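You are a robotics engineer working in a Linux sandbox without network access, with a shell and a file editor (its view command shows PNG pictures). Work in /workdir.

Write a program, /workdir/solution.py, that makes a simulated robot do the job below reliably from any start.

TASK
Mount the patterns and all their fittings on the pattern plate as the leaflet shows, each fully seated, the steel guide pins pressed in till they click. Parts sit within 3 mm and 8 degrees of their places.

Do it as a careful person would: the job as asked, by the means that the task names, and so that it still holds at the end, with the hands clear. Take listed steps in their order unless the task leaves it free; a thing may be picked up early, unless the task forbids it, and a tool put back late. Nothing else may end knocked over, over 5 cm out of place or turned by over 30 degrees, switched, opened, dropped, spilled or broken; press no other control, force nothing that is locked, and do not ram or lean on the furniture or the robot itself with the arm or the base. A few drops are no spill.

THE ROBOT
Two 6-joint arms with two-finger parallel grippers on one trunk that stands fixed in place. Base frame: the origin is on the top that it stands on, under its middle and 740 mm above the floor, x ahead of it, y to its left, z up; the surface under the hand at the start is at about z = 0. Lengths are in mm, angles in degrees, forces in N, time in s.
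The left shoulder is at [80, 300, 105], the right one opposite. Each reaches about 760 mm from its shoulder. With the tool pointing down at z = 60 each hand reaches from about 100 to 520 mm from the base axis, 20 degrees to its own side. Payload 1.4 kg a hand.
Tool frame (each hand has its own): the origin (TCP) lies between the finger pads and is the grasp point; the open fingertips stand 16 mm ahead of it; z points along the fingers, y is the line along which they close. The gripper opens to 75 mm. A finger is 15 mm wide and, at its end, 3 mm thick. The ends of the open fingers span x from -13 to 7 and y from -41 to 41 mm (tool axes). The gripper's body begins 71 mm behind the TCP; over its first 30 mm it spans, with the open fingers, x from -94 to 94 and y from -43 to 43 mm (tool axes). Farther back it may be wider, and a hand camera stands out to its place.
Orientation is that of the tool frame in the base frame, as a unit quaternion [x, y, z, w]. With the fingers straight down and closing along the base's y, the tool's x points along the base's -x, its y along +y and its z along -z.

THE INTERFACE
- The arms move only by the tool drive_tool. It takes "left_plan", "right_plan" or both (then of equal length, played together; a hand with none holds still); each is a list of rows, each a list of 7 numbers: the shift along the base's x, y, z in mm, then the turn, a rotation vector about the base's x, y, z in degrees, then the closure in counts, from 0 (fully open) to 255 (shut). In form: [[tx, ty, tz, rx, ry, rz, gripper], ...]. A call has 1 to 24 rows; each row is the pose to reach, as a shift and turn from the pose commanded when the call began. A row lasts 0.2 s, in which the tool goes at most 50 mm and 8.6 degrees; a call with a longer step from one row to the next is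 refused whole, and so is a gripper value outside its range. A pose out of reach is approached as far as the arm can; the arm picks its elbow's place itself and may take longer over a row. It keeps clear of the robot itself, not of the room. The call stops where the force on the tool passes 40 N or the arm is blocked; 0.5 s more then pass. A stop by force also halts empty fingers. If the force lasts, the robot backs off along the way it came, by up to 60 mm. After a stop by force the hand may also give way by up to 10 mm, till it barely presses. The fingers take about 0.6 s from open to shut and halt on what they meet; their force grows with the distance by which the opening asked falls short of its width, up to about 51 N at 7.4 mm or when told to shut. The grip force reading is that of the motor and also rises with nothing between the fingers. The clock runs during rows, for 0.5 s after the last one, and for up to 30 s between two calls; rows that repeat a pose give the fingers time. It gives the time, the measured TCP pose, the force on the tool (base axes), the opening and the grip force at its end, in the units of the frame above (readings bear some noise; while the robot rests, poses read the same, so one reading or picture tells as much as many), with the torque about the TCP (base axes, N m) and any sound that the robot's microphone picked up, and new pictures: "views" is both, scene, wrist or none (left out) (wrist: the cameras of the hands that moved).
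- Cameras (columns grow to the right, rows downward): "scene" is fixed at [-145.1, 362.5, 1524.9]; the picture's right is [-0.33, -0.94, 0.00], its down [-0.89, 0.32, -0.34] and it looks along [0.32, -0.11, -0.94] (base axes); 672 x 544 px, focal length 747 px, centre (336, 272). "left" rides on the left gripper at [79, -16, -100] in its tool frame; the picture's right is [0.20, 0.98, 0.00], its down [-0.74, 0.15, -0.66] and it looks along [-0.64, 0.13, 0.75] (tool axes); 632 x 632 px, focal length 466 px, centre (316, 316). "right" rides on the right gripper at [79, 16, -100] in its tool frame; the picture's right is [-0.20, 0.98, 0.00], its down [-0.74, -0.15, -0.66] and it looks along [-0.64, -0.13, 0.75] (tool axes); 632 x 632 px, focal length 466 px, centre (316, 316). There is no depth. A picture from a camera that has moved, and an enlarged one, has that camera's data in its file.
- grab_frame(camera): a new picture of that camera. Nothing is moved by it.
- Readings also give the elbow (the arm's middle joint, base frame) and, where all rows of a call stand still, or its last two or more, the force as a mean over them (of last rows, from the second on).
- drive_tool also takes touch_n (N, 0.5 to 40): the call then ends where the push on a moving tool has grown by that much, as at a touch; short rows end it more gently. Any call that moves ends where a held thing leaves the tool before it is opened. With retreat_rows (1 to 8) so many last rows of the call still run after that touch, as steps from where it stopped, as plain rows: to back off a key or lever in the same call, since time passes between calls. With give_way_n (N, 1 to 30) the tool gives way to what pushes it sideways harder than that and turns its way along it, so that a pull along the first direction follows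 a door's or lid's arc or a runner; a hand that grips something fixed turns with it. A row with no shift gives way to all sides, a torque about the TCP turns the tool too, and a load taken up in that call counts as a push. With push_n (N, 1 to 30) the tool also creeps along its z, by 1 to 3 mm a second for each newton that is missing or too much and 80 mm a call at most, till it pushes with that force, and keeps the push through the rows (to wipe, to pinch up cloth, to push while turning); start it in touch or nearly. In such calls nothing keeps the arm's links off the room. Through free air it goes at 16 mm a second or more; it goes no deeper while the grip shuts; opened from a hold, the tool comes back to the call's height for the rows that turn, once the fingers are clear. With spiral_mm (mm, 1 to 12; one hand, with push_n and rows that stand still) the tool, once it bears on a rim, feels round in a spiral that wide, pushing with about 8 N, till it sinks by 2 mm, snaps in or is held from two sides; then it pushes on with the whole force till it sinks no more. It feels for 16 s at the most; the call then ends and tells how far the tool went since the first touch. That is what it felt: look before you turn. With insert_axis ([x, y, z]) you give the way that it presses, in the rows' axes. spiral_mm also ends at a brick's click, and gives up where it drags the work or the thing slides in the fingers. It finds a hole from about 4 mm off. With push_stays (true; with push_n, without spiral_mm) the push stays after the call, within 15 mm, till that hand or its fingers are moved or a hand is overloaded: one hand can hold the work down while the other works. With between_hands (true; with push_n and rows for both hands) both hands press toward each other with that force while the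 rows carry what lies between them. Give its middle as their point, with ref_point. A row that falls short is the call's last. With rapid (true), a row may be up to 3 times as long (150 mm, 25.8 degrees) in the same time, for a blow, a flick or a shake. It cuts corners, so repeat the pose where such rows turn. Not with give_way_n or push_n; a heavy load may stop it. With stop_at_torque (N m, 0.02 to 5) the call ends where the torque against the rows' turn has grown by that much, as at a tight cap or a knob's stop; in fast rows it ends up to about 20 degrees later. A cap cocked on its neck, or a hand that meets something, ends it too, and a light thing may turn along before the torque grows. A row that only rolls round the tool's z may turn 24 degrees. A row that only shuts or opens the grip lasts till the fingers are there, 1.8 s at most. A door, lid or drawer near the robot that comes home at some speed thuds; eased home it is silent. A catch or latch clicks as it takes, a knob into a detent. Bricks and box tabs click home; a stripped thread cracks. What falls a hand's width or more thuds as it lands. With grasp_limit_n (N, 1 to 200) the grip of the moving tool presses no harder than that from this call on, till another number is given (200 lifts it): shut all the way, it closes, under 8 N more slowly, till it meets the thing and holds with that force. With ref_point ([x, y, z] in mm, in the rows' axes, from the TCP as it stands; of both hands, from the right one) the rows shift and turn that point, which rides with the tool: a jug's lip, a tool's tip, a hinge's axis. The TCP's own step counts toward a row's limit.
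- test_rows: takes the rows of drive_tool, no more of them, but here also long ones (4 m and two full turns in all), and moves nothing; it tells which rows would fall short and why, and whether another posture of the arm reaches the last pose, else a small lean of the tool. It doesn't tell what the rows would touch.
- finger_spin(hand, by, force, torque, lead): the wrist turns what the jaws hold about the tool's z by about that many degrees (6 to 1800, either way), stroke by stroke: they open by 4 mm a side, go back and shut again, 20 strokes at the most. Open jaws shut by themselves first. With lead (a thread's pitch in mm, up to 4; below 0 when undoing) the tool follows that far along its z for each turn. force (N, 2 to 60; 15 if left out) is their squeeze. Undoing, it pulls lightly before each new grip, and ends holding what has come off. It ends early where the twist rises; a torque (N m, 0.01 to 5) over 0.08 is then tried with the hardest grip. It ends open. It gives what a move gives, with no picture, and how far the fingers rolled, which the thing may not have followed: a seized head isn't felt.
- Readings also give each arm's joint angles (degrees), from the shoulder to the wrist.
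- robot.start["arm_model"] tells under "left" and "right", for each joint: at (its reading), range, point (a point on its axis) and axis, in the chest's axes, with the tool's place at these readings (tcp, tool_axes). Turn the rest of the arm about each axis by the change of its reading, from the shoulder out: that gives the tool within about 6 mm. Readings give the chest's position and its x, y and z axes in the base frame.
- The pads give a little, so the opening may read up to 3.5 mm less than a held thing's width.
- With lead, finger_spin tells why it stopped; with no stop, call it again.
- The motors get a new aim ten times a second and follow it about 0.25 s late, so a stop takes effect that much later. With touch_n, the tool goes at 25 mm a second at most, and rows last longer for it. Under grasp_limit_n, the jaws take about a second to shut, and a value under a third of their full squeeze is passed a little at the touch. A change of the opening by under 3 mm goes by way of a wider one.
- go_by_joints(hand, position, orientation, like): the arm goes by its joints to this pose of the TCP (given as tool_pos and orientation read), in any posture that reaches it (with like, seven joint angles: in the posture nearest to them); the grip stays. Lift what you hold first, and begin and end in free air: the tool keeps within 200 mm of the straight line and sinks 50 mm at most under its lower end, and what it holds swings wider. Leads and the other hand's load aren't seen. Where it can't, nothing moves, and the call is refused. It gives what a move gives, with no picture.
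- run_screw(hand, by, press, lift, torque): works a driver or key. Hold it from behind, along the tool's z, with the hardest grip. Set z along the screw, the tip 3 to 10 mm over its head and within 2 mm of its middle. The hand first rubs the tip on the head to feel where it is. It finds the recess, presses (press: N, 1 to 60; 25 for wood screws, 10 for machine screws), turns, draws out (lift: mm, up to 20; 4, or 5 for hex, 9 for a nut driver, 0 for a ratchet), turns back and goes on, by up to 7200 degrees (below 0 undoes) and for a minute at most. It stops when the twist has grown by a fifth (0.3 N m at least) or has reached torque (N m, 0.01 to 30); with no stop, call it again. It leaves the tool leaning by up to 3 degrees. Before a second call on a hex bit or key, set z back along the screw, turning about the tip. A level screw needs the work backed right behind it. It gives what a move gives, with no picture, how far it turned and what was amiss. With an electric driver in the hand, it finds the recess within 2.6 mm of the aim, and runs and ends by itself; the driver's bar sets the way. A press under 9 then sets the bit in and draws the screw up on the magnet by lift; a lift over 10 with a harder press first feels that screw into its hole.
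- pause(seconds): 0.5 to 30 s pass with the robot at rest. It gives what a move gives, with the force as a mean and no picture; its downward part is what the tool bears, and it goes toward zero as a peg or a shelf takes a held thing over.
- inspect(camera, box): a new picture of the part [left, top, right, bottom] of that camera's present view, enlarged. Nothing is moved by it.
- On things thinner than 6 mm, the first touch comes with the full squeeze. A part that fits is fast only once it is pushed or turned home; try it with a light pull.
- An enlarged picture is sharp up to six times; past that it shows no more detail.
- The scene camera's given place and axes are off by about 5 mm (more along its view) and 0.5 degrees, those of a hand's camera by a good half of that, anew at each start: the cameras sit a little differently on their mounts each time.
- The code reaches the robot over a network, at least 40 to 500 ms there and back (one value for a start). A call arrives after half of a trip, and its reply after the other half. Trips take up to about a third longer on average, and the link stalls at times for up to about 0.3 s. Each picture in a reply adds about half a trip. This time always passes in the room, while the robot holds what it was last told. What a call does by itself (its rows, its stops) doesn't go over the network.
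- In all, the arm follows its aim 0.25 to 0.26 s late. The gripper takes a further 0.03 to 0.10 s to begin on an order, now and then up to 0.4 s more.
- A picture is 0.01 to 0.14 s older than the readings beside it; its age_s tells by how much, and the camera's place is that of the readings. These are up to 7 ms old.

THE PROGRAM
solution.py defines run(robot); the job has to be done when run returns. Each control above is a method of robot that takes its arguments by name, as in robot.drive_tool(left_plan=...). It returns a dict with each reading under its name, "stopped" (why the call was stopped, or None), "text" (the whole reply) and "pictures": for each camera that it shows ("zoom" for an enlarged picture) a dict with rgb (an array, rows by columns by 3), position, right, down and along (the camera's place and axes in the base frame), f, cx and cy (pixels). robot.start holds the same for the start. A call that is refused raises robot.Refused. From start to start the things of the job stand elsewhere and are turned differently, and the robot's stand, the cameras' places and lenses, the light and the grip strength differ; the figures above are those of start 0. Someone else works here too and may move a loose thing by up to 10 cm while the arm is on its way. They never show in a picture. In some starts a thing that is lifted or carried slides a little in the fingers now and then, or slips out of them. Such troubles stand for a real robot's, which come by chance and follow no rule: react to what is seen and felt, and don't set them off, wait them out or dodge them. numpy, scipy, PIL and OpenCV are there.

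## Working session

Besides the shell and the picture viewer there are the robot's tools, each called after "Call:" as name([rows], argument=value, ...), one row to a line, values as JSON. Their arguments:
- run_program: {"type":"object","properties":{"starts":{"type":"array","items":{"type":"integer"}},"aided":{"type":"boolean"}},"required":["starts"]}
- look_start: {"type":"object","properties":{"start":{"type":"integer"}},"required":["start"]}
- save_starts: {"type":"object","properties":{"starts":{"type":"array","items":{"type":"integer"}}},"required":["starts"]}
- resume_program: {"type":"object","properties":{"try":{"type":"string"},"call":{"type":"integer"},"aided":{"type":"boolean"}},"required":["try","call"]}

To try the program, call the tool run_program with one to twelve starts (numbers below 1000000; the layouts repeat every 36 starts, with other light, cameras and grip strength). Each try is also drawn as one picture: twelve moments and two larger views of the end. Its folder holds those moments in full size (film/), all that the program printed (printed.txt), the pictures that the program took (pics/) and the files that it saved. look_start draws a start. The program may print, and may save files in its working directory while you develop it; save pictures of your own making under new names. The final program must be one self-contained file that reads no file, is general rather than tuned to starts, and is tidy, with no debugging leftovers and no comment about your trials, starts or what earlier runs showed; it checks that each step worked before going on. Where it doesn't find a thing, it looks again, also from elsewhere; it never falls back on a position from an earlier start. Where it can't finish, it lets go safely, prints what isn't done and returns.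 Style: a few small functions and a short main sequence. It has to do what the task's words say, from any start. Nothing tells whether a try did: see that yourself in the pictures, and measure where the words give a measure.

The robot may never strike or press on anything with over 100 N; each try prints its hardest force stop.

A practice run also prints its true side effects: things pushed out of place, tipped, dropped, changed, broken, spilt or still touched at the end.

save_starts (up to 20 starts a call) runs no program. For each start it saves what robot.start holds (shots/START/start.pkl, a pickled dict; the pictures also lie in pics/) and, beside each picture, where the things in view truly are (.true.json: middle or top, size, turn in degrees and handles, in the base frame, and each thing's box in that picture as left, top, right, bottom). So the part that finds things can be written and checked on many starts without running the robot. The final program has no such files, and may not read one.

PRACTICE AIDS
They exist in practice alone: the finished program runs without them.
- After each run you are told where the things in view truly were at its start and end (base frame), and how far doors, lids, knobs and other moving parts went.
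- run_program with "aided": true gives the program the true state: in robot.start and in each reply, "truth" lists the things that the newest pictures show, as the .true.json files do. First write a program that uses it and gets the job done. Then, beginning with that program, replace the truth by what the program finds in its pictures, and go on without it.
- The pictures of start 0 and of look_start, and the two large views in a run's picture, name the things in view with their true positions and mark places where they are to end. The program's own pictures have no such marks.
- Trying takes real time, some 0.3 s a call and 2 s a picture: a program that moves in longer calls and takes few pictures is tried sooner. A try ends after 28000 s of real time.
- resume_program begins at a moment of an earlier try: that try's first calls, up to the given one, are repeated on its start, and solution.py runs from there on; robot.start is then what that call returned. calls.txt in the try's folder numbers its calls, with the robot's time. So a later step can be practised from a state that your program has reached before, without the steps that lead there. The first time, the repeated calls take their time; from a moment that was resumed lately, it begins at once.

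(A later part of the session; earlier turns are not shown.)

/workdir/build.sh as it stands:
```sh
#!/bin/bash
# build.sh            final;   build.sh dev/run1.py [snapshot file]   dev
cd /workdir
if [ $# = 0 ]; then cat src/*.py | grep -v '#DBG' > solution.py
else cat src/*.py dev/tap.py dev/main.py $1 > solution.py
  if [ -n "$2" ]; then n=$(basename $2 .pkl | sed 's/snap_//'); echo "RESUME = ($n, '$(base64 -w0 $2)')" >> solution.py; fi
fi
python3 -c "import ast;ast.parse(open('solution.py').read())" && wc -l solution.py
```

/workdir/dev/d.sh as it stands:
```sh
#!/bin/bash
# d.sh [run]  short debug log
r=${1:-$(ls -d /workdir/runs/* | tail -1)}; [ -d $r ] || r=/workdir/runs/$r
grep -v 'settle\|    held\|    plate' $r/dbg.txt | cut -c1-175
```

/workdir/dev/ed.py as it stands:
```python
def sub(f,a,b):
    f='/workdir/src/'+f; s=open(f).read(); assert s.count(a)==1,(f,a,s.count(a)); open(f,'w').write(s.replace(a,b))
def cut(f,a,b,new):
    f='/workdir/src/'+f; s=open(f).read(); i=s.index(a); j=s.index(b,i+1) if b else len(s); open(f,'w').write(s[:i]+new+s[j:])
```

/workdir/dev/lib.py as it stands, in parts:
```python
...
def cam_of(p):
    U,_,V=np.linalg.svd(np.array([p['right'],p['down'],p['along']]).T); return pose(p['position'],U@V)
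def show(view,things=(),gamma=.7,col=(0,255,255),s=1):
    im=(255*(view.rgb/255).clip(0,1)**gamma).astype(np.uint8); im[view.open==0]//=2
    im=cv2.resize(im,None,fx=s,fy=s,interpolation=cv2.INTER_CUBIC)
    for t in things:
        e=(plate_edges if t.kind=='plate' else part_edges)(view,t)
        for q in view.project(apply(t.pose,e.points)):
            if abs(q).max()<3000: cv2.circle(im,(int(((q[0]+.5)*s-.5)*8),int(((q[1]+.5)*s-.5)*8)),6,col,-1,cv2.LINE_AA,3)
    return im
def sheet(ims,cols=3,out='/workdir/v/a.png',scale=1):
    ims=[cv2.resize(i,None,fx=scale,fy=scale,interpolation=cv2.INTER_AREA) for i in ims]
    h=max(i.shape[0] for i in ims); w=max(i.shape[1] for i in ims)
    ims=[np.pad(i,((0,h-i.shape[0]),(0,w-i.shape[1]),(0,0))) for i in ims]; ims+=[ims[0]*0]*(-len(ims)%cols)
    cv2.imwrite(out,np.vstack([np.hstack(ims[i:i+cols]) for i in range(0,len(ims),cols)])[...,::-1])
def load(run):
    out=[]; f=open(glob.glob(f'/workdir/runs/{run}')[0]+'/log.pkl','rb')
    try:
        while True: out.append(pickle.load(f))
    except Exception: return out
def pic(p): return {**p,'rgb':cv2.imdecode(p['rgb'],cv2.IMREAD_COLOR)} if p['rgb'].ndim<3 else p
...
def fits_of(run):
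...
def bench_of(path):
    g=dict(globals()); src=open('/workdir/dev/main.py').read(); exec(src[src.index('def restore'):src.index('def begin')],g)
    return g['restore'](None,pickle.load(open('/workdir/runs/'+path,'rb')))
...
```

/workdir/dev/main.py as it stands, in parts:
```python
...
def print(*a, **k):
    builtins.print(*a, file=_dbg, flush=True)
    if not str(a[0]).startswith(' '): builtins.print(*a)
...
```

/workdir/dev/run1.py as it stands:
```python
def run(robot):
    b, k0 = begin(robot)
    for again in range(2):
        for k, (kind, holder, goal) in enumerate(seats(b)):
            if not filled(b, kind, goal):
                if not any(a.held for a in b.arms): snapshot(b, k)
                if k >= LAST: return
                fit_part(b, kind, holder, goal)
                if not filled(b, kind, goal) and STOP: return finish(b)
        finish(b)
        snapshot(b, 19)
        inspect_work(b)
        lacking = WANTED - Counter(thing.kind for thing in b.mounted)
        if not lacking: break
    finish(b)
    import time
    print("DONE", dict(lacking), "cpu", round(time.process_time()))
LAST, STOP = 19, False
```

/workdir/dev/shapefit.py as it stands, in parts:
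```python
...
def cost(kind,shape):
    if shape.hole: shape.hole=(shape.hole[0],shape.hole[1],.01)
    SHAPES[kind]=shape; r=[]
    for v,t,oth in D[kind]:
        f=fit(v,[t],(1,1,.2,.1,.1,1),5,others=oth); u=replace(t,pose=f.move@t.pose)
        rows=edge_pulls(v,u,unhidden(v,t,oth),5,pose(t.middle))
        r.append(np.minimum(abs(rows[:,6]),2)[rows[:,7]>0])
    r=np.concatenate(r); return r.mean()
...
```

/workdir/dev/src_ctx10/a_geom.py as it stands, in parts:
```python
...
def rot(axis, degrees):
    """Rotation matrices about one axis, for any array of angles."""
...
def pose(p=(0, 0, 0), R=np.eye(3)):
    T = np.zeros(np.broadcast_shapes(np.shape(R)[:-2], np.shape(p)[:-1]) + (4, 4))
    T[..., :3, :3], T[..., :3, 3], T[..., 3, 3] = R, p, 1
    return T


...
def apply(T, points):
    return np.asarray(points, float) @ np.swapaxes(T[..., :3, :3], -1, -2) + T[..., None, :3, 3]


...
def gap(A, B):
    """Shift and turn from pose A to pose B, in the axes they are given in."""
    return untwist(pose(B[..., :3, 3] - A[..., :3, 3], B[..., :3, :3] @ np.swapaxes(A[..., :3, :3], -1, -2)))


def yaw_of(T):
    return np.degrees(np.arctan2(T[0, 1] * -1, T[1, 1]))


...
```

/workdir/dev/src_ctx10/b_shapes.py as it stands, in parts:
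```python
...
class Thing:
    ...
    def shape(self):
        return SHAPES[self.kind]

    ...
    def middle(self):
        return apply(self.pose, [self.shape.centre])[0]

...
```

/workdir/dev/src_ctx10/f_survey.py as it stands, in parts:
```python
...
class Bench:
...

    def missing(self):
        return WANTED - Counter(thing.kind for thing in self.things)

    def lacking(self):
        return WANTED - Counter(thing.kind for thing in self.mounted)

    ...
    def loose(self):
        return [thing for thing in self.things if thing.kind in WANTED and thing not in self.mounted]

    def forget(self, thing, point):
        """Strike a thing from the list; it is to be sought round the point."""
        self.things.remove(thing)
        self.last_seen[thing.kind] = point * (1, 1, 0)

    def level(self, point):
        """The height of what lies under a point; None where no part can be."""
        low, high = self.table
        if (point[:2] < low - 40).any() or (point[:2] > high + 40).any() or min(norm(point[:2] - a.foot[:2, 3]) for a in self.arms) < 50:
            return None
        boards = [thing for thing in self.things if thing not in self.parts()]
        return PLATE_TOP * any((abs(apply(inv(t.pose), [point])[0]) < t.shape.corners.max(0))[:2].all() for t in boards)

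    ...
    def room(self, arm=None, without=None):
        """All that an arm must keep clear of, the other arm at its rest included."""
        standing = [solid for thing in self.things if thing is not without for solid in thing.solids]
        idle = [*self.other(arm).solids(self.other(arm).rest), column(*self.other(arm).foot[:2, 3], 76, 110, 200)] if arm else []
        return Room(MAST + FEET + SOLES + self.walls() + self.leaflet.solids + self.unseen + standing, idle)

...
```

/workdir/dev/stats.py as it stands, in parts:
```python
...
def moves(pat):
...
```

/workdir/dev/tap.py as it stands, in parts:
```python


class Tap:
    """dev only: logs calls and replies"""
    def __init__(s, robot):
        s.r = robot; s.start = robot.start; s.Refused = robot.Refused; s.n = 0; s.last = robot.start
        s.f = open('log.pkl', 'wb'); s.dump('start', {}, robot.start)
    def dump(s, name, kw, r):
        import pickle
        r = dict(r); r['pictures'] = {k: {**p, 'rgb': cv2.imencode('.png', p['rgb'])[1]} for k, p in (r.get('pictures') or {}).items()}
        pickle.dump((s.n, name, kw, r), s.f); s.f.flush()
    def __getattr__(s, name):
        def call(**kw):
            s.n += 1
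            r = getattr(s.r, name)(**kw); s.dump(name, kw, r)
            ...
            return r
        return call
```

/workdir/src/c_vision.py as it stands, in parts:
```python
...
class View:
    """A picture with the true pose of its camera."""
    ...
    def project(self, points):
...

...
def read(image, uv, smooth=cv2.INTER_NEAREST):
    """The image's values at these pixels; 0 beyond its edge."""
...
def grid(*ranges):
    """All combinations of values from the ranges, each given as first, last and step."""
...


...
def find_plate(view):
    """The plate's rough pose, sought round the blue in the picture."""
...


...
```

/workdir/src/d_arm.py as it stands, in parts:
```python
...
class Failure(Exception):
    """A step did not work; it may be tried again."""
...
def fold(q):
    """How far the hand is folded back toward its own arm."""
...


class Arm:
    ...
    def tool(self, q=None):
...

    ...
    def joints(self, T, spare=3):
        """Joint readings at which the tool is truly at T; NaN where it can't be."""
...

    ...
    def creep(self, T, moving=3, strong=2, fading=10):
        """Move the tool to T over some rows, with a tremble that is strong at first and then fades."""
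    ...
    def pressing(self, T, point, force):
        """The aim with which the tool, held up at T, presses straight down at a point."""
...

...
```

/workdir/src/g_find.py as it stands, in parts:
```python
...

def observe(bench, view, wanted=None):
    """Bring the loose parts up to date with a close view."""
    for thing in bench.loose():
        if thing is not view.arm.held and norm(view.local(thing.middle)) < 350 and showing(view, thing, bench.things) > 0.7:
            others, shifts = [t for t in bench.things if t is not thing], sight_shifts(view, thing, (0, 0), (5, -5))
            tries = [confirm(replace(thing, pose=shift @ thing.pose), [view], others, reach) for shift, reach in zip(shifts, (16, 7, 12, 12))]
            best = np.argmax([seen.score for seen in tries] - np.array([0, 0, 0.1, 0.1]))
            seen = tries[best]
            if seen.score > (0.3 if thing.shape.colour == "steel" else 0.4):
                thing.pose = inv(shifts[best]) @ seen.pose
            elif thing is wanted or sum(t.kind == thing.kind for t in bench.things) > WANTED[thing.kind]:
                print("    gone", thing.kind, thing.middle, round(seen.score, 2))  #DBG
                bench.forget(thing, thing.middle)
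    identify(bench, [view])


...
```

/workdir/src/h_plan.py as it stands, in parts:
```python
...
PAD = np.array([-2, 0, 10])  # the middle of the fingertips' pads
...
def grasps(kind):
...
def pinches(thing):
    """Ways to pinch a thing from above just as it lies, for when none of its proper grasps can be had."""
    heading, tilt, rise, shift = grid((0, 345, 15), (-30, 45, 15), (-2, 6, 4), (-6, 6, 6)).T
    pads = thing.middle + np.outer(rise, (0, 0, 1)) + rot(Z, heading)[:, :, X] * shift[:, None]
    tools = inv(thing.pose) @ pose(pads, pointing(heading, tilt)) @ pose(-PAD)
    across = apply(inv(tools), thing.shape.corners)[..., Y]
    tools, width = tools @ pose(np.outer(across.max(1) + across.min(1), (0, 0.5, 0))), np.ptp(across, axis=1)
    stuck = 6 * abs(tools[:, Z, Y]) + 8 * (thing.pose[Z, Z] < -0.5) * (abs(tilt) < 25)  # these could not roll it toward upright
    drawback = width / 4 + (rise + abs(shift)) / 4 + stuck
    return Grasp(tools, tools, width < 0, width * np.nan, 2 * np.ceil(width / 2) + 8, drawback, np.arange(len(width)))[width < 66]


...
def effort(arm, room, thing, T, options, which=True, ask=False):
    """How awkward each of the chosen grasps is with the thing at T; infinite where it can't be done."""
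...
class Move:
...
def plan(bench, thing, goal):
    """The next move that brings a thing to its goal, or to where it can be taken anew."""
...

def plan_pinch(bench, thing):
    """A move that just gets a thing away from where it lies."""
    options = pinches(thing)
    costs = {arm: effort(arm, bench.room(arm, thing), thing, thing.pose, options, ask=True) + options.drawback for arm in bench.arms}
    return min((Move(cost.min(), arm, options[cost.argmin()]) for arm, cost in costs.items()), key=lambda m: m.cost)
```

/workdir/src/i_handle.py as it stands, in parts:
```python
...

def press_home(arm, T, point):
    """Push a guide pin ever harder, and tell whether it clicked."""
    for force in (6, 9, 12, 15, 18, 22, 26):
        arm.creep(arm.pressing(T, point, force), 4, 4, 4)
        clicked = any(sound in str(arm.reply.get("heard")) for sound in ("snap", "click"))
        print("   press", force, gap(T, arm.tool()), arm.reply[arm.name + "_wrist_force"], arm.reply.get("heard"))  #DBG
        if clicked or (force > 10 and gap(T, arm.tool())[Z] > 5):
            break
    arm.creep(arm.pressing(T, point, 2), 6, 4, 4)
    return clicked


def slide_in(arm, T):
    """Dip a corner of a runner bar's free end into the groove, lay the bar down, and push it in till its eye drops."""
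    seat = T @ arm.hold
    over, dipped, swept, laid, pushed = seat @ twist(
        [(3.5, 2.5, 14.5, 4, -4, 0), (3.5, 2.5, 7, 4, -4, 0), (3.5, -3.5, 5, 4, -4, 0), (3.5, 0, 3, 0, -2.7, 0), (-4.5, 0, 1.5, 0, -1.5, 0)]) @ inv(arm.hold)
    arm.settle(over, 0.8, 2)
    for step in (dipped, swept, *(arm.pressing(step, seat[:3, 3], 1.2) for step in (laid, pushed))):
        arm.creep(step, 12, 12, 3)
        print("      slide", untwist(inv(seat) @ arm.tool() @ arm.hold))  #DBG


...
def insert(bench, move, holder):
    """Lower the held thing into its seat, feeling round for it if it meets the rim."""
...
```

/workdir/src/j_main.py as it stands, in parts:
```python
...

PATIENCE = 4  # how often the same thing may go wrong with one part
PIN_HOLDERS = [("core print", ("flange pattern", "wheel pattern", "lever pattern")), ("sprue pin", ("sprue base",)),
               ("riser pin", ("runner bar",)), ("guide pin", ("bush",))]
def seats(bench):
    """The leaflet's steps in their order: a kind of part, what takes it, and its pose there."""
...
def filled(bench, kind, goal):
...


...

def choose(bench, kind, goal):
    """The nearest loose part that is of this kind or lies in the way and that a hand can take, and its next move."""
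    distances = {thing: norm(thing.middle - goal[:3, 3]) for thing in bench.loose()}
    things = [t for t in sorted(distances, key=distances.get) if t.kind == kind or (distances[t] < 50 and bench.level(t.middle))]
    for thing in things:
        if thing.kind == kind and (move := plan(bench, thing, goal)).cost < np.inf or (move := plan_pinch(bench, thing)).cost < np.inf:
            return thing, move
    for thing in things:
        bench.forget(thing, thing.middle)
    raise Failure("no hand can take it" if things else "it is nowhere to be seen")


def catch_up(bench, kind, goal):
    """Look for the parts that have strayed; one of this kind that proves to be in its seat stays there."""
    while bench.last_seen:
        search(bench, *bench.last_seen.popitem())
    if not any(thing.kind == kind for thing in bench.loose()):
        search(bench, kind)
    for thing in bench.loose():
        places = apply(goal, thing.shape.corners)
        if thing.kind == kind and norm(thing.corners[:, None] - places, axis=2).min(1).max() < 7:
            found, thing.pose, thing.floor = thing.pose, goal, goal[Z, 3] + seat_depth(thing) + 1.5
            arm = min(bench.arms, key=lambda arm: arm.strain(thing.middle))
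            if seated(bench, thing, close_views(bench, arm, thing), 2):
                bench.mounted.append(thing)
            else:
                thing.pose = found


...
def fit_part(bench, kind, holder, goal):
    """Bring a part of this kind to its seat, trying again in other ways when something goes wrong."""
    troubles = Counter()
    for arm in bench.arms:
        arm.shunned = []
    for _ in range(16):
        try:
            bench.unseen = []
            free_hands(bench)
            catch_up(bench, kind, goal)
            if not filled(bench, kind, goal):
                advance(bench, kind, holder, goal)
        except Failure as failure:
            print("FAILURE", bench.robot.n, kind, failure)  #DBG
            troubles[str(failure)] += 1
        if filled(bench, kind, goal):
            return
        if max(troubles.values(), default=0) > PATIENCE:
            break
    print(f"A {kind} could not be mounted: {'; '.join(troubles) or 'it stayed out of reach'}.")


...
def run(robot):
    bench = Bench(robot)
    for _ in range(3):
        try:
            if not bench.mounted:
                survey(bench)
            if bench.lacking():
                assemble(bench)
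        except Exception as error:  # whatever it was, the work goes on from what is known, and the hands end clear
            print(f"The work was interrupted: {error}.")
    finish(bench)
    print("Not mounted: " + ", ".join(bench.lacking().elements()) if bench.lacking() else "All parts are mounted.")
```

```bash
cd /workdir && cp -r src dev/src_ctx12a && cat > /tmp/e.py <<'E'
import sys; sys.path.insert(0,'/workdir/dev')
from ed import *
sub('g_find.py','''def observe(bench, view, wanted=None):''','''def shoulder_contrast(view, T):
    """How sharp an edge runs round a guide pin at the pose T where its peg begins."""
    eye = (inv(T) @ view.camera)[:3, 3]
    ways = rot(Z, np.degrees(np.arctan2(eye[Y], eye[X])) + np.arange(-60, 61, 8))[:, :, X]
    uv = view.project(apply(T, 7.9 * ways[:, None] + np.outer(np.arange(7, 17.1, 0.5), (0, 0, 1))))
    light, free = np.log(read(view.rgb, uv, cv2.INTER_LINEAR).mean(-1) + 20), read(view.open, uv)
    return (abs(light[:, 3:] - light[:, :-3]) * free[:, 3:] * free[:, :-3]).mean(0).max()


def tell_ends(view, thing):
    """A guide pin's outline is much the same end for end; its peg is at the end that shows a shoulder."""
    turned = thing.pose @ pose(2 * thing.shape.centre, rot(X, 180))
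    if thing.kind == "guide pin" and shoulder_contrast(view, turned) > 2 * shoulder_contrast(view, thing.pose) + 0.05:
        print("FLIPPED", view.arm.robot.n, thing.middle)  #DBG
        thing.pose = turned


def observe(bench, view, wanted=None):''')
sub('g_find.py','''                thing.pose = inv(shifts[best]) @ seen.pose
''','''                if thing is wanted:
                    tell_ends(view, seen)
                thing.pose = inv(shifts[best]) @ seen.pose
''')
cut('i_handle.py','def press_home','def slide_in','''def press_home(arm, T, point):
    """Push a guide pin ever harder till it clicks."""
    for force in (6, 9, 12, 15, 18, 22, 26):
        arm.creep(arm.pressing(T, point, force), 4, 4, 4)
        clicked = any(sound in str(arm.reply.get("heard")) for sound in ("snap", "click"))
        print("   press", force, gap(T, arm.tool()), arm.reply[arm.name + "_wrist_force"], arm.reply.get("heard"))  #DBG
        if clicked or (force > 10 and gap(T, arm.tool())[Z] > 5):
            break
    arm.creep(arm.pressing(T, point, 2), 6, 4, 4)
    if force == 26 and not clicked:
        raise Failure("it does not click")
    return clicked


''')
sub('h_plan.py','grid((0, 345, 15), (-30, 45, 15), (-2, 6, 4), (-6, 6, 6)).T','grid((0, 345, 15), (-30, 45, 15), (-10, 6, 4), (-12, 12, 4)).T')
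sub('h_plan.py','drawback = width / 4 + (rise + abs(shift)) / 4 + stuck','drawback = width / 4 + abs(rise + 2) / 4 + (shift / 5) ** 2 + stuck')
cut('h_plan.py','def plan_pinch',None,'''def plan_aside(bench, thing, options):
    """A move that just gets a thing away from where it lies, with one of these grasps."""
    costs = {arm: effort(arm, bench.room(arm, thing), thing, thing.pose, options, ask=True) + options.drawback for arm in bench.arms}
    return min((Move(cost.min(), arm, options[cost.argmin()]) for arm, cost in costs.items()), key=lambda m: m.cost)
''')
cut('j_main.py','def choose','def catch_up','''def moves(bench, kind, goal, things):
    """Things and moves for them: each on its way to the goal, or else just pinched; at last their neighbours out of the way."""
    for thing in things:
        if thing.kind == kind:
            yield thing, plan(bench, thing, goal)
        yield thing, plan_aside(bench, thing, pinches(thing))
    for thing, other in sorted(product(things, bench.loose()), key=lambda pair: norm(pair[0].middle - pair[1].middle)):
        if other not in things and norm(thing.middle - other.middle) < 150:
            yield other, plan_aside(bench, other, grasps(other.kind))


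def choose(bench, kind, goal):
    """The nearest loose part that is of this kind or lies in the way and that a hand can take, and its next move."""
    distances = {thing: norm(thing.middle - goal[:3, 3]) for thing in bench.loose()}
    things = [t for t in sorted(distances, key=distances.get) if t.kind == kind or (distances[t] < 50 and bench.level(t.middle))]
    for thing, move in moves(bench, kind, goal, things):
        if move.cost < np.inf:
            return thing, move
    for thing in things:
        bench.forget(thing, thing.middle)
    raise Failure("no hand can take it" if things else "it is nowhere to be seen")


''')
sub('j_main.py','''PATIENCE = 4  # how often the same thing may go wrong with one part
''','''PATIENCE = 6  # how often the same thing may go wrong with one part
LONG_ENOUGH = 3900  # seconds after which nothing is tried a second time
''')
sub('j_main.py','''    for _ in range(16):
''','''    for _ in range(20):
''')
sub('j_main.py','''        if max(troubles.values(), default=0) > PATIENCE:''','''        if max(troubles.values(), default=0) > PATIENCE * (bench.clock() < LONG_ENOUGH):''')
sub('j_main.py','''            if bench.lacking():
                assemble''','''            if bench.lacking() and bench.clock() < LONG_ENOUGH:
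                assemble''')
sub('f_survey.py','''    def missing(self):''','''    def clock(self):
        return max(arm.reply["clock"] for arm in self.arms)

    def missing(self):''')
E
python3 /tmp/e.py; sed -i 's/if not lacking: break/if not lacking or b.clock() > LONG_ENOUGH: break/' dev/run1.py; grep -n "plan_pinch" src/*.py dev/*.py | grep -v src_ctx; cat > /tmp/a.py <<'E'
import sys; sys.path.insert(0,'/workdir/dev')
exec(open('/workdir/dev/lib.py').read()); exec(open('/workdir/dev/fakefold.py').read())
_D-=float(sys.argv[1]); _I=RegularGridInterpolator(_ax,_D)
for snap,kind,k in (('044_start31/snap_639.pkl','gate block',0),('043_start20/snap_1016.pkl','riser pin',1)):
    b=bench_of(snap); t=[t for t in b.loose() if t.kind==kind][k]; print(b.clock())
    class R: n=0
    b.robot=R
    goal=[g for kd,h,g in seats(b) if kd==kind and not filled(b,kd,g)][0]
    t0=time.time()
    for th,m in moves(b,kind,goal,[t]):
        q=m.arm.joints(th.pose@m.grasp.tool,-90)
        print(th.kind,th.middle.round(),m.cost.round(1),m.arm.name,q.round(),fold(q).round(1),m.target is None,(apply(th.pose@m.grasp.tool,[PAD])[0]-th.middle).round(),ASKED,round(time.time()-t0,1))
# the ends of guide pins
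class R: n=0
class A: robot=R
for run in ('044_start31','043_start29'):
  seen=set()
  for d in fits_of(run):
    t=d['things'][0]
    if t.kind=='guide pin' and d['n'] not in seen and d['who']=='approach' and d['n']<1600:
        seen.add(d['n']); d['view'].arm=A; R.n=d['n']; m=t.middle; tell_ends(d['view'],t); assert norm(m-t.middle)<.1
print(sorted(seen))
E
python3 /tmp/a.py 1
```

```text
1257.4
gate block [ 113. -251.    9.] inf left [nan nan nan nan nan nan] nan False [0. 0. 4.] [12] 3.5
gate block [ 113. -251.    9.] 19.9 right [  4.   2. 141.  64.  -9.  13.] 176.9 True [12. -3.  2.] [17] 3.9
core print [ 195. -214.   16.] 0.3 right [ 31.  -0. 129.  59.  -0.  -3.] 163.2 True [0. 0. 5.] [25] 5.8
guide pin [ 197. -157.    8.] inf left [nan nan nan nan nan nan] nan True [2. 0. 0.] [25] 6.9
guide pin [ 194. -139.   32.] 0.0 right [ 38. -10. 132.  56.  -0.  79.] 157.8 True [0. 0. 1.] [33] 8.1
2074.2
riser pin [ -10. -262.   31.] 28.7 right [129.   9. 132.  81.  -9.   5.] 175.2 False [ 0.  0. 15.] [126] 4.4
riser pin [ -10. -262.   31.] 29.0 right [129.   2. 134.  76.  -7.   6.] 175.1 True [-6. 10.  6.] [151] 4.7
riser pin [ -30. -291.   14.] inf left [nan nan nan nan nan nan] nan True [ 2.  4. -0.] [151] 4.8
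FLIPPED 1137 [ 194.49 -156.19    8.  ]
FLIPPED 1173 [238.49 470.49   8.  ]
FLIPPED 1207 [268.21 472.64   8.  ]
FLIPPED 1391 [231.22 522.93   8.16]
FLIPPED 1532 [282.7  572.29  32.  ]
[1019, 1054, 1081]
```

```bash
cd /workdir && ./build.sh && python3 - <<'E'
import ast,re
s=open('solution.py').read(); T=ast.parse(s)
names=[n.name for n in ast.walk(T) if isinstance(n,(ast.FunctionDef,ast.ClassDef))]
for n in T.body:
    if isinstance(n,ast.Assign): names+=[x.id for t in n.targets for x in ast.walk(t) if isinstance(x,ast.Name)]
    if isinstance(n,(ast.Import,ast.ImportFrom)): names+=[a.asname or a.name for a in n.names]
print('unused',[n for n in names if len(re.findall(r'\b'+n+r'\b',s))<2])
for f in ast.walk(T):
    if isinstance(f,ast.FunctionDef):
        st={x.id for x in ast.walk(f) if isinstance(x,ast.Name) and isinstance(x.ctx,ast.Store)}|{a.arg for a in f.args.args}
        ld={x.id for x in ast.walk(f) if isinstance(x,ast.Name) and isinstance(x.ctx,ast.Load)}
        if st-ld-{'_','self'}: print(f.name,st-ld)
print(max(map(len,s.splitlines())), sum(len(l)>135 for l in s.splitlines()))
exec(s,{})
E
grep -n "print(" solution.py; ./build.sh dev/run1.py
```

```text
2073 solution.py
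unused ['run', '__getitem__']
find_rack {'bench'}
157 11
2025:    print(f"A {kind} could not be mounted: {'; '.join(troubles) or 'it stayed out of reach'}.")
2050:            print(f"The hands are not yet clear: {failure}.")
2071:            print(f"The work was interrupted: {error}.")
2073:    print("Not mounted: " + ", ".join(bench.lacking().elements()) if bench.lacking() else "All parts are mounted.")
2196 solution.py
```

Call:
run_program(starts=[56,67,42,58])

```text
start 56: the program ran to its end; ended at 4880 s after 1881 calls; force stops 0; side effects: none; picture: runs/045_start56/film.png
truly, at the start (base frame, mm): flange pattern middle [166.0, 450.0, 17.0], turned -51.0 degrees; wheel pattern middle [438.0, 293.0, 16.0], turned -155.0 degrees; bearing pattern middle [-34.0, 212.0, 25.0], turned 15.0 degrees; lever pattern middle [470.0, 502.0, 16.0], turned 92.0 degrees; sprue base middle [560.0, -136.0, 13.0], turned 1.0 degrees; runner bar middle [29.0, 499.0, 12.0], turned 28.0 degrees; runner bar middle [370.0, 582.0, 12.0], turned -55.0 degrees; gate block middle [445.0, -72.0, 9.0], turned -135.0 degrees; gate block middle [363.0, -437.0, 9.0], turned 50.0 degrees; gate block middle [227.0, -167.0, 9.0], turned -92.0 degrees; gate block middle [412.0, 40.0, 9.0], turned 99.0 degrees; core print middle [339.0, -369.0, 16.0], turned 7.0 degrees; core print middle [242.0, -123.0, 16.0], turned 24.0 degrees; riser pin middle [462.0, -13.0, 31.0], turned -143.0 degrees; riser pin middle [-19.0, -259.0, 31.0], turned -153.0 degrees; sprue pin middle [369.0, -153.0, 41.0], turned -94.0 degrees
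truly, at the end (base frame, mm): flange pattern middle [166.0, 450.0, 17.0], turned -51.0 degrees; wheel pattern middle [375.0, 136.0, 29.0], turned -133.0 degrees; bearing pattern middle [-34.0, 212.0, 25.0], turned 15.0 degrees; lever pattern middle [470.0, 502.0, 16.0], turned 92.0 degrees; sprue base middle [560.0, -136.0, 13.0], turned 1.0 degrees; runner bar middle [104.0, 17.0, 12.0], turned -103.0 degrees; runner bar middle [215.0, -51.0, 32.0], turned 20.0 degrees; gate block middle [443.0, -73.0, 9.0], turned -140.0 degrees; gate block middle [363.0, -437.0, 9.0], turned 50.0 degrees; gate block middle [227.0, -167.0, 9.0], turned -92.0 degrees; gate block middle [412.0, 40.0, 9.0], turned 99.0 degrees; core print middle [339.0, -369.0, 16.0], turned 7.0 degrees; core print middle [242.0, -123.0, 16.0], turned 24.0 degrees; riser pin middle [481.0, -67.0, 14.0], turned 72.0 degrees; riser pin middle [-19.0, -259.0, 31.0], turned -153.0 degrees; sprue pin middle [369.0, -153.0, 41.0], turned -94.0 degrees
, -0.43, 0.76], 0.04)]
FALLEN 1541 [240.8 -51.4  34.9] [('runne', [186.0, -23.0, 82.0], [-0.62, 0.65, 0.43], 0.03), ('runne', [292.0, -33.0, 68.0], [0.45, -0.26, 0.86], 0.03), ('runne', [291.0, -35.0, 71.0], [-0.85, -0.48, 0.2], 0.03)]
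FAILURE 1574 sprue base the fingers missed it
A sprue base could not be mounted: the fingers missed it.
FAILURE 1602 flange pattern it is not where it was
A flange pattern could not be mounted: it is not where it was.
FAILURE 1619 wheel pattern the plate can't be made out
A wheel pattern could not be mounted: the plate can't be made out.
FAILURE 1642 bearing pattern it is not where it was
A bearing pattern could not be mounted: it is not where it was.
FAILURE 1655 lever pattern it is not where it was
A lever pattern could not be mounted: it is not where it was.
FAILURE 1659 gate block it is not where it was
A gate block could not be mounted: it is not where it was.
FAILURE 1676 gate block the fingers missed it
A gate block could not be mounted: the fingers missed it.
FAILURE 1687 gate block it can't be made out
A gate block could not be mounted: it can't be made out.
FAILURE 1709 gate block it is not where it was
A gate block could not be mounted: it is not where it was.
FALLEN 1730 [312.2  58.   28. ] [('gate ', [235.0, 104.0, 43.0], [0.91, 0.34, 0.25], 0.1), ('gate ', [235.0, 104.0, 43.0], [-0.83, -0.42, -0.37], 0.07), ('gate ', [215.0, 10.0, 49.0], [-0.98, 0.15, 0.15], 0.07)]
FALLEN 1742 [365.8  55.2  18.8] [('gate ', [283.0, 31.0, 18.0], [-0.69, -0.64, 0.35], 0.07), ('gate ', [282.0, 30.0, 17.0], [-0.65, -0.71, -0.26], 0.04), ('gate ', [279.0, 49.0, 40.0], [-0.64, -0.66, -0.39], 0.04)]
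FALLEN 1761 [276.   69.6  34.6] [('gate ', [222.0, 24.0, 76.0], [-0.04, 0.65, 0.76], 0.08), ('gate ', [221.0, 23.0, 76.0], [0.3, 0.67, -0.67], 0.03), ('gate ', [244.0, 159.0, 41.0], [-0.42, -0.19, 0.89], 0.02)]
FALLEN 1774 [220.6   9.7  27.1] [('gate ', [226.0, 93.0, 74.0], [-0.15, 0.11, 0.98], 0.04), ('gate ', [226.0, 101.0, 78.0], [0.5, 0.47, 0.73], 0.03), ('gate ', [227.0, 91.0, 71.0], [0.23, -0.04, -0.97], 0.02)]
FAILURE 1832 guide pin the fingers missed it
A guide pin could not be mounted: the fingers missed it.
FAILURE 1861 guide pin the plate can't be made out
A guide pin could not be mounted: the plate can't be made out.
DONE {'runner bar': 2, 'sprue base': 1, 'flange pattern': 1, 'wheel pattern': 1, 'bearing pattern': 1, 'lever pattern': 1, 'gate block': 4, 'core print': 3, 'sprue pin': 1, 'riser pin': 2, 'guide pin': 2} cpu 1104

start 67: the program ran to its end; ended at 2710 s after 1442 calls; force stops 0; side effects: none; picture: runs/045_start67/film.png
truly, at the start (base frame, mm): flange pattern middle [432.0, 521.0, 17.0], turned -35.0 degrees; wheel pattern middle [184.0, 315.0, 16.0], turned 43.0 degrees; bearing pattern middle [283.0, 698.0, 25.0], turned 165.0 degrees; lever pattern middle [610.0, 540.0, 16.0], turned -63.0 degrees; sprue base middle [615.0, -47.0, 13.0], turned -141.0 degrees; runner bar middle [281.0, 550.0, 12.0], turned 177.0 degrees; runner bar middle [440.0, 705.0, 12.0], turned 137.0 degrees; gate block middle [292.0, -249.0, 9.0], turned -60.0 degrees; gate block middle [587.0, -151.0, 9.0], turned -6.0 degrees; gate block middle [97.0, 132.0, 9.0], turned -6.0 degrees; gate block middle [122.0, -253.0, 9.0], turned 173.0 degrees; core print middle [516.0, 79.0, 16.0], turned 169.0 degrees; core print middle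 [203.0, -214.0, 16.0], turned 50.0 degrees; core print middle [204.0, 178.0, 16.0], turned 117.0 degrees; riser pin middle [92.0, 58.0, 31.0], turned -175.0 degrees; riser pin middle [90.0, -58.0, 31.0], turned 56.0 degrees
truly, at the end (base frame, mm): flange pattern middle [412.0, 298.0, 31.0], turned -90.0 degrees; wheel pattern middle [414.0, 142.0, 30.0], turned -137.0 degrees; bearing pattern middle [295.0, 299.0, 39.0], turned -90.0 degrees; lever pattern middle [292.0, 119.0, 30.0], turned -89.0 degrees; sprue base middle [349.0, 220.0, 27.0], turned -105.0 degrees; runner bar middle [349.0, 126.0, 26.0], turned -90.0 degrees; runner bar middle [349.0, 314.0, 26.0], turned 90.0 degrees; gate block middle [327.0, 141.0, 23.0], turned 90.0 degrees; gate block middle [372.0, 299.0, 23.0], turned 90.0 degrees; gate block middle [327.0, 298.0, 23.0], turned 90.0 degrees; gate block middle [373.0, 142.0, 23.0], turned -90.0 degrees; core print middle [413.0, 142.0, 50.0], turned 168.0 degrees; core print middle [291.0, 142.0, 50.0], turned -1.0 degrees; core print middle [412.0, 298.0, 53.0], turned -124.0 degrees; riser pin middle [349.0, 73.0, 57.0], turned 59.0 degrees; riser pin middle [349.0, 368.0, 57.0], turned -44.0 degrees
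survey 137 33 Counter() [('guide pin', 0.59)]
FAILURE 189 runner bar it is out of reach
FAILURE 1285 guide pin it is not where it was
FALLEN 1306 [ 192.7 -155.2   13.5] [('guide', [196.0, -156.0, 6.0], [1.0, 0.05, 0.04], 0.5), ('guide', [196.0, -156.0, 7.0], [1.0, 0.05, 0.04], 0.49), ('guide', [196.0, -156.0, 7.0], [1.0, 0.05, 0.04], 0.49)]
FLIPPED 1321 [ 196.7 -156.4    6.4]
FAILURE 1321 guide pin it is not where it was
FAILURE 1335 guide pin no free way for the arm
DONE {} cpu 164

start 42: the program ran to its end; ended at 2081 s after 1050 calls; force stops 0; side effects: none; picture: runs/045_start42/film.png
truly, at the start (base frame, mm): flange pattern middle [168.0, -40.0, 17.0], turned 104.0 degrees; wheel pattern middle [371.0, 162.0, 16.0], turned -19.0 degrees; bearing pattern middle [329.0, 306.0, 25.0], turned 179.0 degrees; lever pattern middle [696.0, 259.0, 16.0], turned -65.0 degrees; sprue base middle [613.0, -355.0, 13.0], turned -138.0 degrees; runner bar middle [211.0, 198.0, 12.0], turned -13.0 degrees; runner bar middle [445.0, 407.0, 12.0], turned -11.0 degrees; gate block middle [353.0, -307.0, 9.0], turned 112.0 degrees; gate block middle [329.0, -363.0, 9.0], turned 78.0 degrees; gate block middle [518.0, -196.0, 9.0], turned 134.0 degrees; gate block middle [281.0, -333.0, 9.0], turned -103.0 degrees; core print middle [521.0, -278.0, 16.0], turned -46.0 degrees; core print middle [107.0, -493.0, 16.0], turned 17.0 degrees; core print middle [326.0, -587.0, 16.0], turned 81.0 degrees; riser pin middle [272.0, -606.0, 31.0], turned 144.0 degrees; riser pin middle [599.0, -442.0, 31.0], turned 42.0 degrees
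truly, at the end (base frame, mm): flange pattern middle [413.0, -3.0, 31.0], turned 90.0 degrees; wheel pattern middle [414.0, -158.0, 30.0], turned -71.0 degrees; bearing pattern middle [295.0, -2.0, 39.0], turned 90.0 degrees; lever pattern middle [292.0, -180.0, 30.0], turned -90.0 degrees; sprue base middle [350.0, -80.0, 27.0], turned -53.0 degrees; runner bar middle [350.0, -175.0, 26.0], turned -90.0 degrees; runner bar middle [350.0, 13.0, 26.0], turned 90.0 degrees; gate block middle [372.0, -3.0, 23.0], turned 90.0 degrees; gate block middle [372.0, -157.0, 23.0], turned 90.0 degrees; gate block middle [327.0, -1.0, 23.0], turned 90.0 degrees; gate block middle [327.0, -158.0, 23.0], turned -90.0 degrees; core print middle [413.0, -2.0, 53.0], turned 56.0 degrees; core print middle [292.0, -158.0, 50.0], turned 24.0 degrees; core print middle [414.0, -157.0, 50.0], turned 21.0 degrees; riser pin middle [350.0, 67.0, 57.0], turned -111.0 degrees; riser pin middle [349.0, -228.0, 57.0], turned 71.0 degrees
FALLEN 151 [262.7 109.   30. ] [('guide', [251.0, 94.0, 23.0], [0.45, -0.65, 0.61], 0.12), ('guide', [254.0, 92.0, 17.0], [0.59, -0.72, 0.38], 0.0), ('guide', [255.0, 93.0, 18.0], [0.61, -0.67, 0.43], 0.0)]
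survey 185 56 Counter() [('lever pattern', 0.69), ('guide pin', 0.68)]
DONE {} cpu 135

start 58: the program ran to its end; ended at 2132 s after 1049 calls; force stops 0; side effects: none; picture: runs/045_start58/film.png
truly, at the start (base frame, mm): flange pattern middle [157.0, -20.0, 17.0], turned 94.0 degrees; wheel pattern middle [317.0, 192.0, 16.0], turned -93.0 degrees; bearing pattern middle [132.0, 132.0, 25.0], turned 19.0 degrees; lever pattern middle [419.0, 95.0, 16.0], turned 68.0 degrees; sprue base middle [676.0, -531.0, 13.0], turned -130.0 degrees; runner bar middle [545.0, 173.0, 12.0], turned 172.0 degrees; runner bar middle [471.0, 327.0, 12.0], turned 10.0 degrees; gate block middle [188.0, -385.0, 9.0], turned -20.0 degrees; gate block middle [229.0, -465.0, 9.0], turned 23.0 degrees; gate block middle [178.0, -547.0, 9.0], turned 25.0 degrees; gate block middle [499.0, -141.0, 9.0], turned -17.0 degrees; core print middle [118.0, -227.0, 16.0], turned -68.0 degrees; core print middle [305.0, -449.0, 16.0], turned 4.0 degrees; core print middle [584.0, -621.0, 16.0], turned 92.0 degrees; riser pin middle [658.0, -395.0, 31.0], turned -15.0 degrees; riser pin middle [237.0, -648.0, 31.0], turned 172.0 degrees
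truly, at the end (base frame, mm): flange pattern middle [412.0, -101.0, 31.0], turned 90.0 degrees; wheel pattern middle [414.0, -258.0, 30.0], turned -157.0 degrees; bearing pattern middle [295.0, -102.0, 39.0], turned 90.0 degrees; lever pattern middle [291.0, -280.0, 30.0], turned -90.0 degrees; sprue base middle [349.0, -180.0, 27.0], turned -53.0 degrees; runner bar middle [349.0, -274.0, 26.0], turned -90.0 degrees; runner bar middle [349.0, -86.0, 26.0], turned 90.0 degrees; gate block middle [372.0, -102.0, 23.0], turned -90.0 degrees; gate block middle [327.0, -258.0, 23.0], turned 90.0 degrees; gate block middle [372.0, -258.0, 23.0], turned 90.0 degrees; gate block middle [326.0, -102.0, 23.0], turned -91.0 degrees; core print middle [412.0, -101.0, 53.0], turned 51.0 degrees; core print middle [414.0, -258.0, 50.0], turned 37.0 degrees; core print middle [291.0, -258.0, 50.0], turned 79.0 degrees; riser pin middle [349.0, -328.0, 57.0], turned -15.0 degrees; riser pin middle [350.0, -32.0, 57.0], turned -83.0 degrees
survey 103 45 Counter() [('wheel pattern', 0.62)]
FAILURE 230 runner bar the hand can't reach there
FAILURE 525 lever pattern it does not sit in its seat
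FAILURE 585 gate block it is out of reach
DONE {} cpu 123
```

```bash
cd /workdir; dev/d.sh 045_start56 | grep -v '  rub\|  slide\|  low ' | head -40 | cut -c1-200; cat > /tmp/a.py <<'E'
import sys; sys.path.insert(0,'/workdir/dev')
exec(open('/workdir/dev/lib.py').read())
L=load('045_start56')[:200]
ims=[]
for n,_,_,r in L:
    if 'scene' in r['pictures']:
        p=pic(r['pictures']['scene']); v=View(p,cam_of(p)); t=find_plate(v); print(n,t.middle,yaw_of(t.pose),t.score); ims.append(show(v,[t]))
sheet(ims,2)
E
python3 /tmp/a.py
```

```text
    new flange pattern [165.5 443.8  17. ] 0.75 1.0
    new lever pattern [459.6 501.6  15.5] 0.79 1.0
    spots [(5094, [310.0, 39.0, 24.0]), (3202, [303.0, 231.0, 31.0]), (2528, [250.0, 86.0, 32.0]), (2156, [460.0, -10.0, 37.0]), (1911, [317.0, 180.0, 33.0])]
    examine [310.  39.  24.] [ 0.2  2.  -1.7  1.   0.7  0.8] 45 324
    examine [310.  39.  24.] [ 3.8 -2.2 -0.2 -0.   0.2  1.3] 26 432
    examine [310.  39.  24.] [ 1.1  0.   1.6  0.3 -1.  -0.1] 56 494
    examine [310.  39.  24.] [ 1.7 -0.8  1.9 -0.3 -0.4  1. ] 42 369
    examine [310.  39.  24.] [-0.3  1.6 -0.6  1.5  0.2  0.1] 66 625
    examine [310.  39.  24.] [-2.8  0.3  2.8  0.1 -0.4 -0.4] 58 571
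    new core print [ 248.7 -119.    15.5] 0.89 1.0
    new gate block [ 371.7 -427.4    8.9] 0.76 1.0
    new core print [ 345.1 -351.    15.5] 0.71 1.0
    new gate block [ 231.5 -165.5    9. ] 0.69 1.0
    new sprue pin [ 365.6 -134.3   49.5] 0.63 1.0
    examine [303. 231.  31.] [-2.4  2.5  0.8 -0.3 -0.2 -0.1] 58 279
    examine [303. 231.  31.] [-0.2 -0.7  0.8 -0.5 -0.2 -0.1] 39 347
    examine [303. 231.  31.] [-1.8  0.8 -2.  -1.   0.3 -0. ] 126 292
    examine [303. 231.  31.] [-3.1  5.  -6.3  0.1  1.4  0.7] 94 11
    examine [303. 231.  31.] [-3.9  1.8  1.4 -0.2  0.7 -0.5] 127 211
    examine [303. 231.  31.] [-1.8  1.8  0.2  0.1  0.4  0. ] 51 151
    spots [(1577, [286.0, 214.0, 36.0]), (948, [329.0, 220.0, 33.0]), (766, [290.0, 260.0, 33.0]), (418, [333.0, 261.0, 34.0])]
FALLEN 173 [286.4 213.5  35.7] [('guide', [223.0, 187.0, 55.0], [0.23, -0.97, 0.07], 0.21), ('guide', [222.0, 186.0, 55.0], [0.22, -0.97, 0.05], 0.18), ('gate ', [234.0, 113.0
    examine [250.  86.  32.] [-0.5  3.4  1.4 -0.   0.7  0.5] 79 336
    examine [250.  86.  32.] [-1.   1.  -2.8  0.   1.2  0.8] 87 422
    examine [250.  86.  32.] [-3.8  0.7 -1.4 -0.4  0.6  0.5] 57 282
    examine [250.  86.  32.] [-0.8  1.9  0.7  0.3  0.7  1. ] 51 413
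    examine [250.  86.  32.] [-1.5 -2.  -1.4  0.6 -0.6  1.5] 103 161
    examine [250.  86.  32.] [2.4 0.2 0.2 0.  0.4 0.2] 49 440
    spots [(1569, [233.0, 69.0, 35.0]), (959, [276.0, 75.0, 32.0]), (851, [236.0, 116.0, 35.0]), (425, [280.0, 116.0, 35.0])]
FALLEN 185 [232.8  69.2  35.2] [('guide', [270.0, 37.0, 99.0], [-0.61, -0.79, -0.0], 0.16), ('guide', [281.0, 158.0, 40.0], [0.77, -0.6, 0.22], 0.15), ('guide', [281.0, 158.0,
    new gate block [ 214.  -161.5    9. ] 0.76 1.0
    spots [(2695, [309.0, 28.0, 24.0]), (2564, [238.0, -16.0, 32.0]), (2259, [460.0, -10.0, 37.0]), (1192, [527.0, -533.0, 22.0]), (1187, [172.0, -38.0, 24.0])]
    examine [238. -16.  32.] [ 4.  -0.9  0.4  0.1 -0.   0.8] 46 358
    examine [238. -16.  32.] [ 3.2  1.6 -0.1 -0.2 -0.2  0.3] 53 437
    examine [238. -16.  32.] [ 2.9 -4.4 -1.  -0.8 -0.1  0.1] 108 513
    examine [238. -16.  32.] [ 0.4 -1.  -0.2 -0.3  0.5  0. ] 14 280
    examine [238. -16.  32.] [ 1.  -1.7 -0.  -0.4  0.  -0.1] 11 211
    examine [238. -16.  32.] [-1.3  1.8 -0.4 -0.7  0.2  0.7] 28 548
    new sprue pin [ 348.2 -144.2   49.5] 0.69 1.0
    spots [(1727, [222.0, -24.0, 35.0]), (841, [262.0, -10.0, 33.0]), (576, [223.0, 19.0, 36.0]), (288, [268.0, 19.0, 36.0])]
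0 [460. -34.  10.] 56.0 0.15442948
5 [460. -34.  10.] 56.0 0.1545764
8 [460. -34.  10.] 56.0 0.15521707
11 [460. -34.  10.] 56.0 0.15438758
14 [460. -34.  10.] 56.0 0.15575668
```

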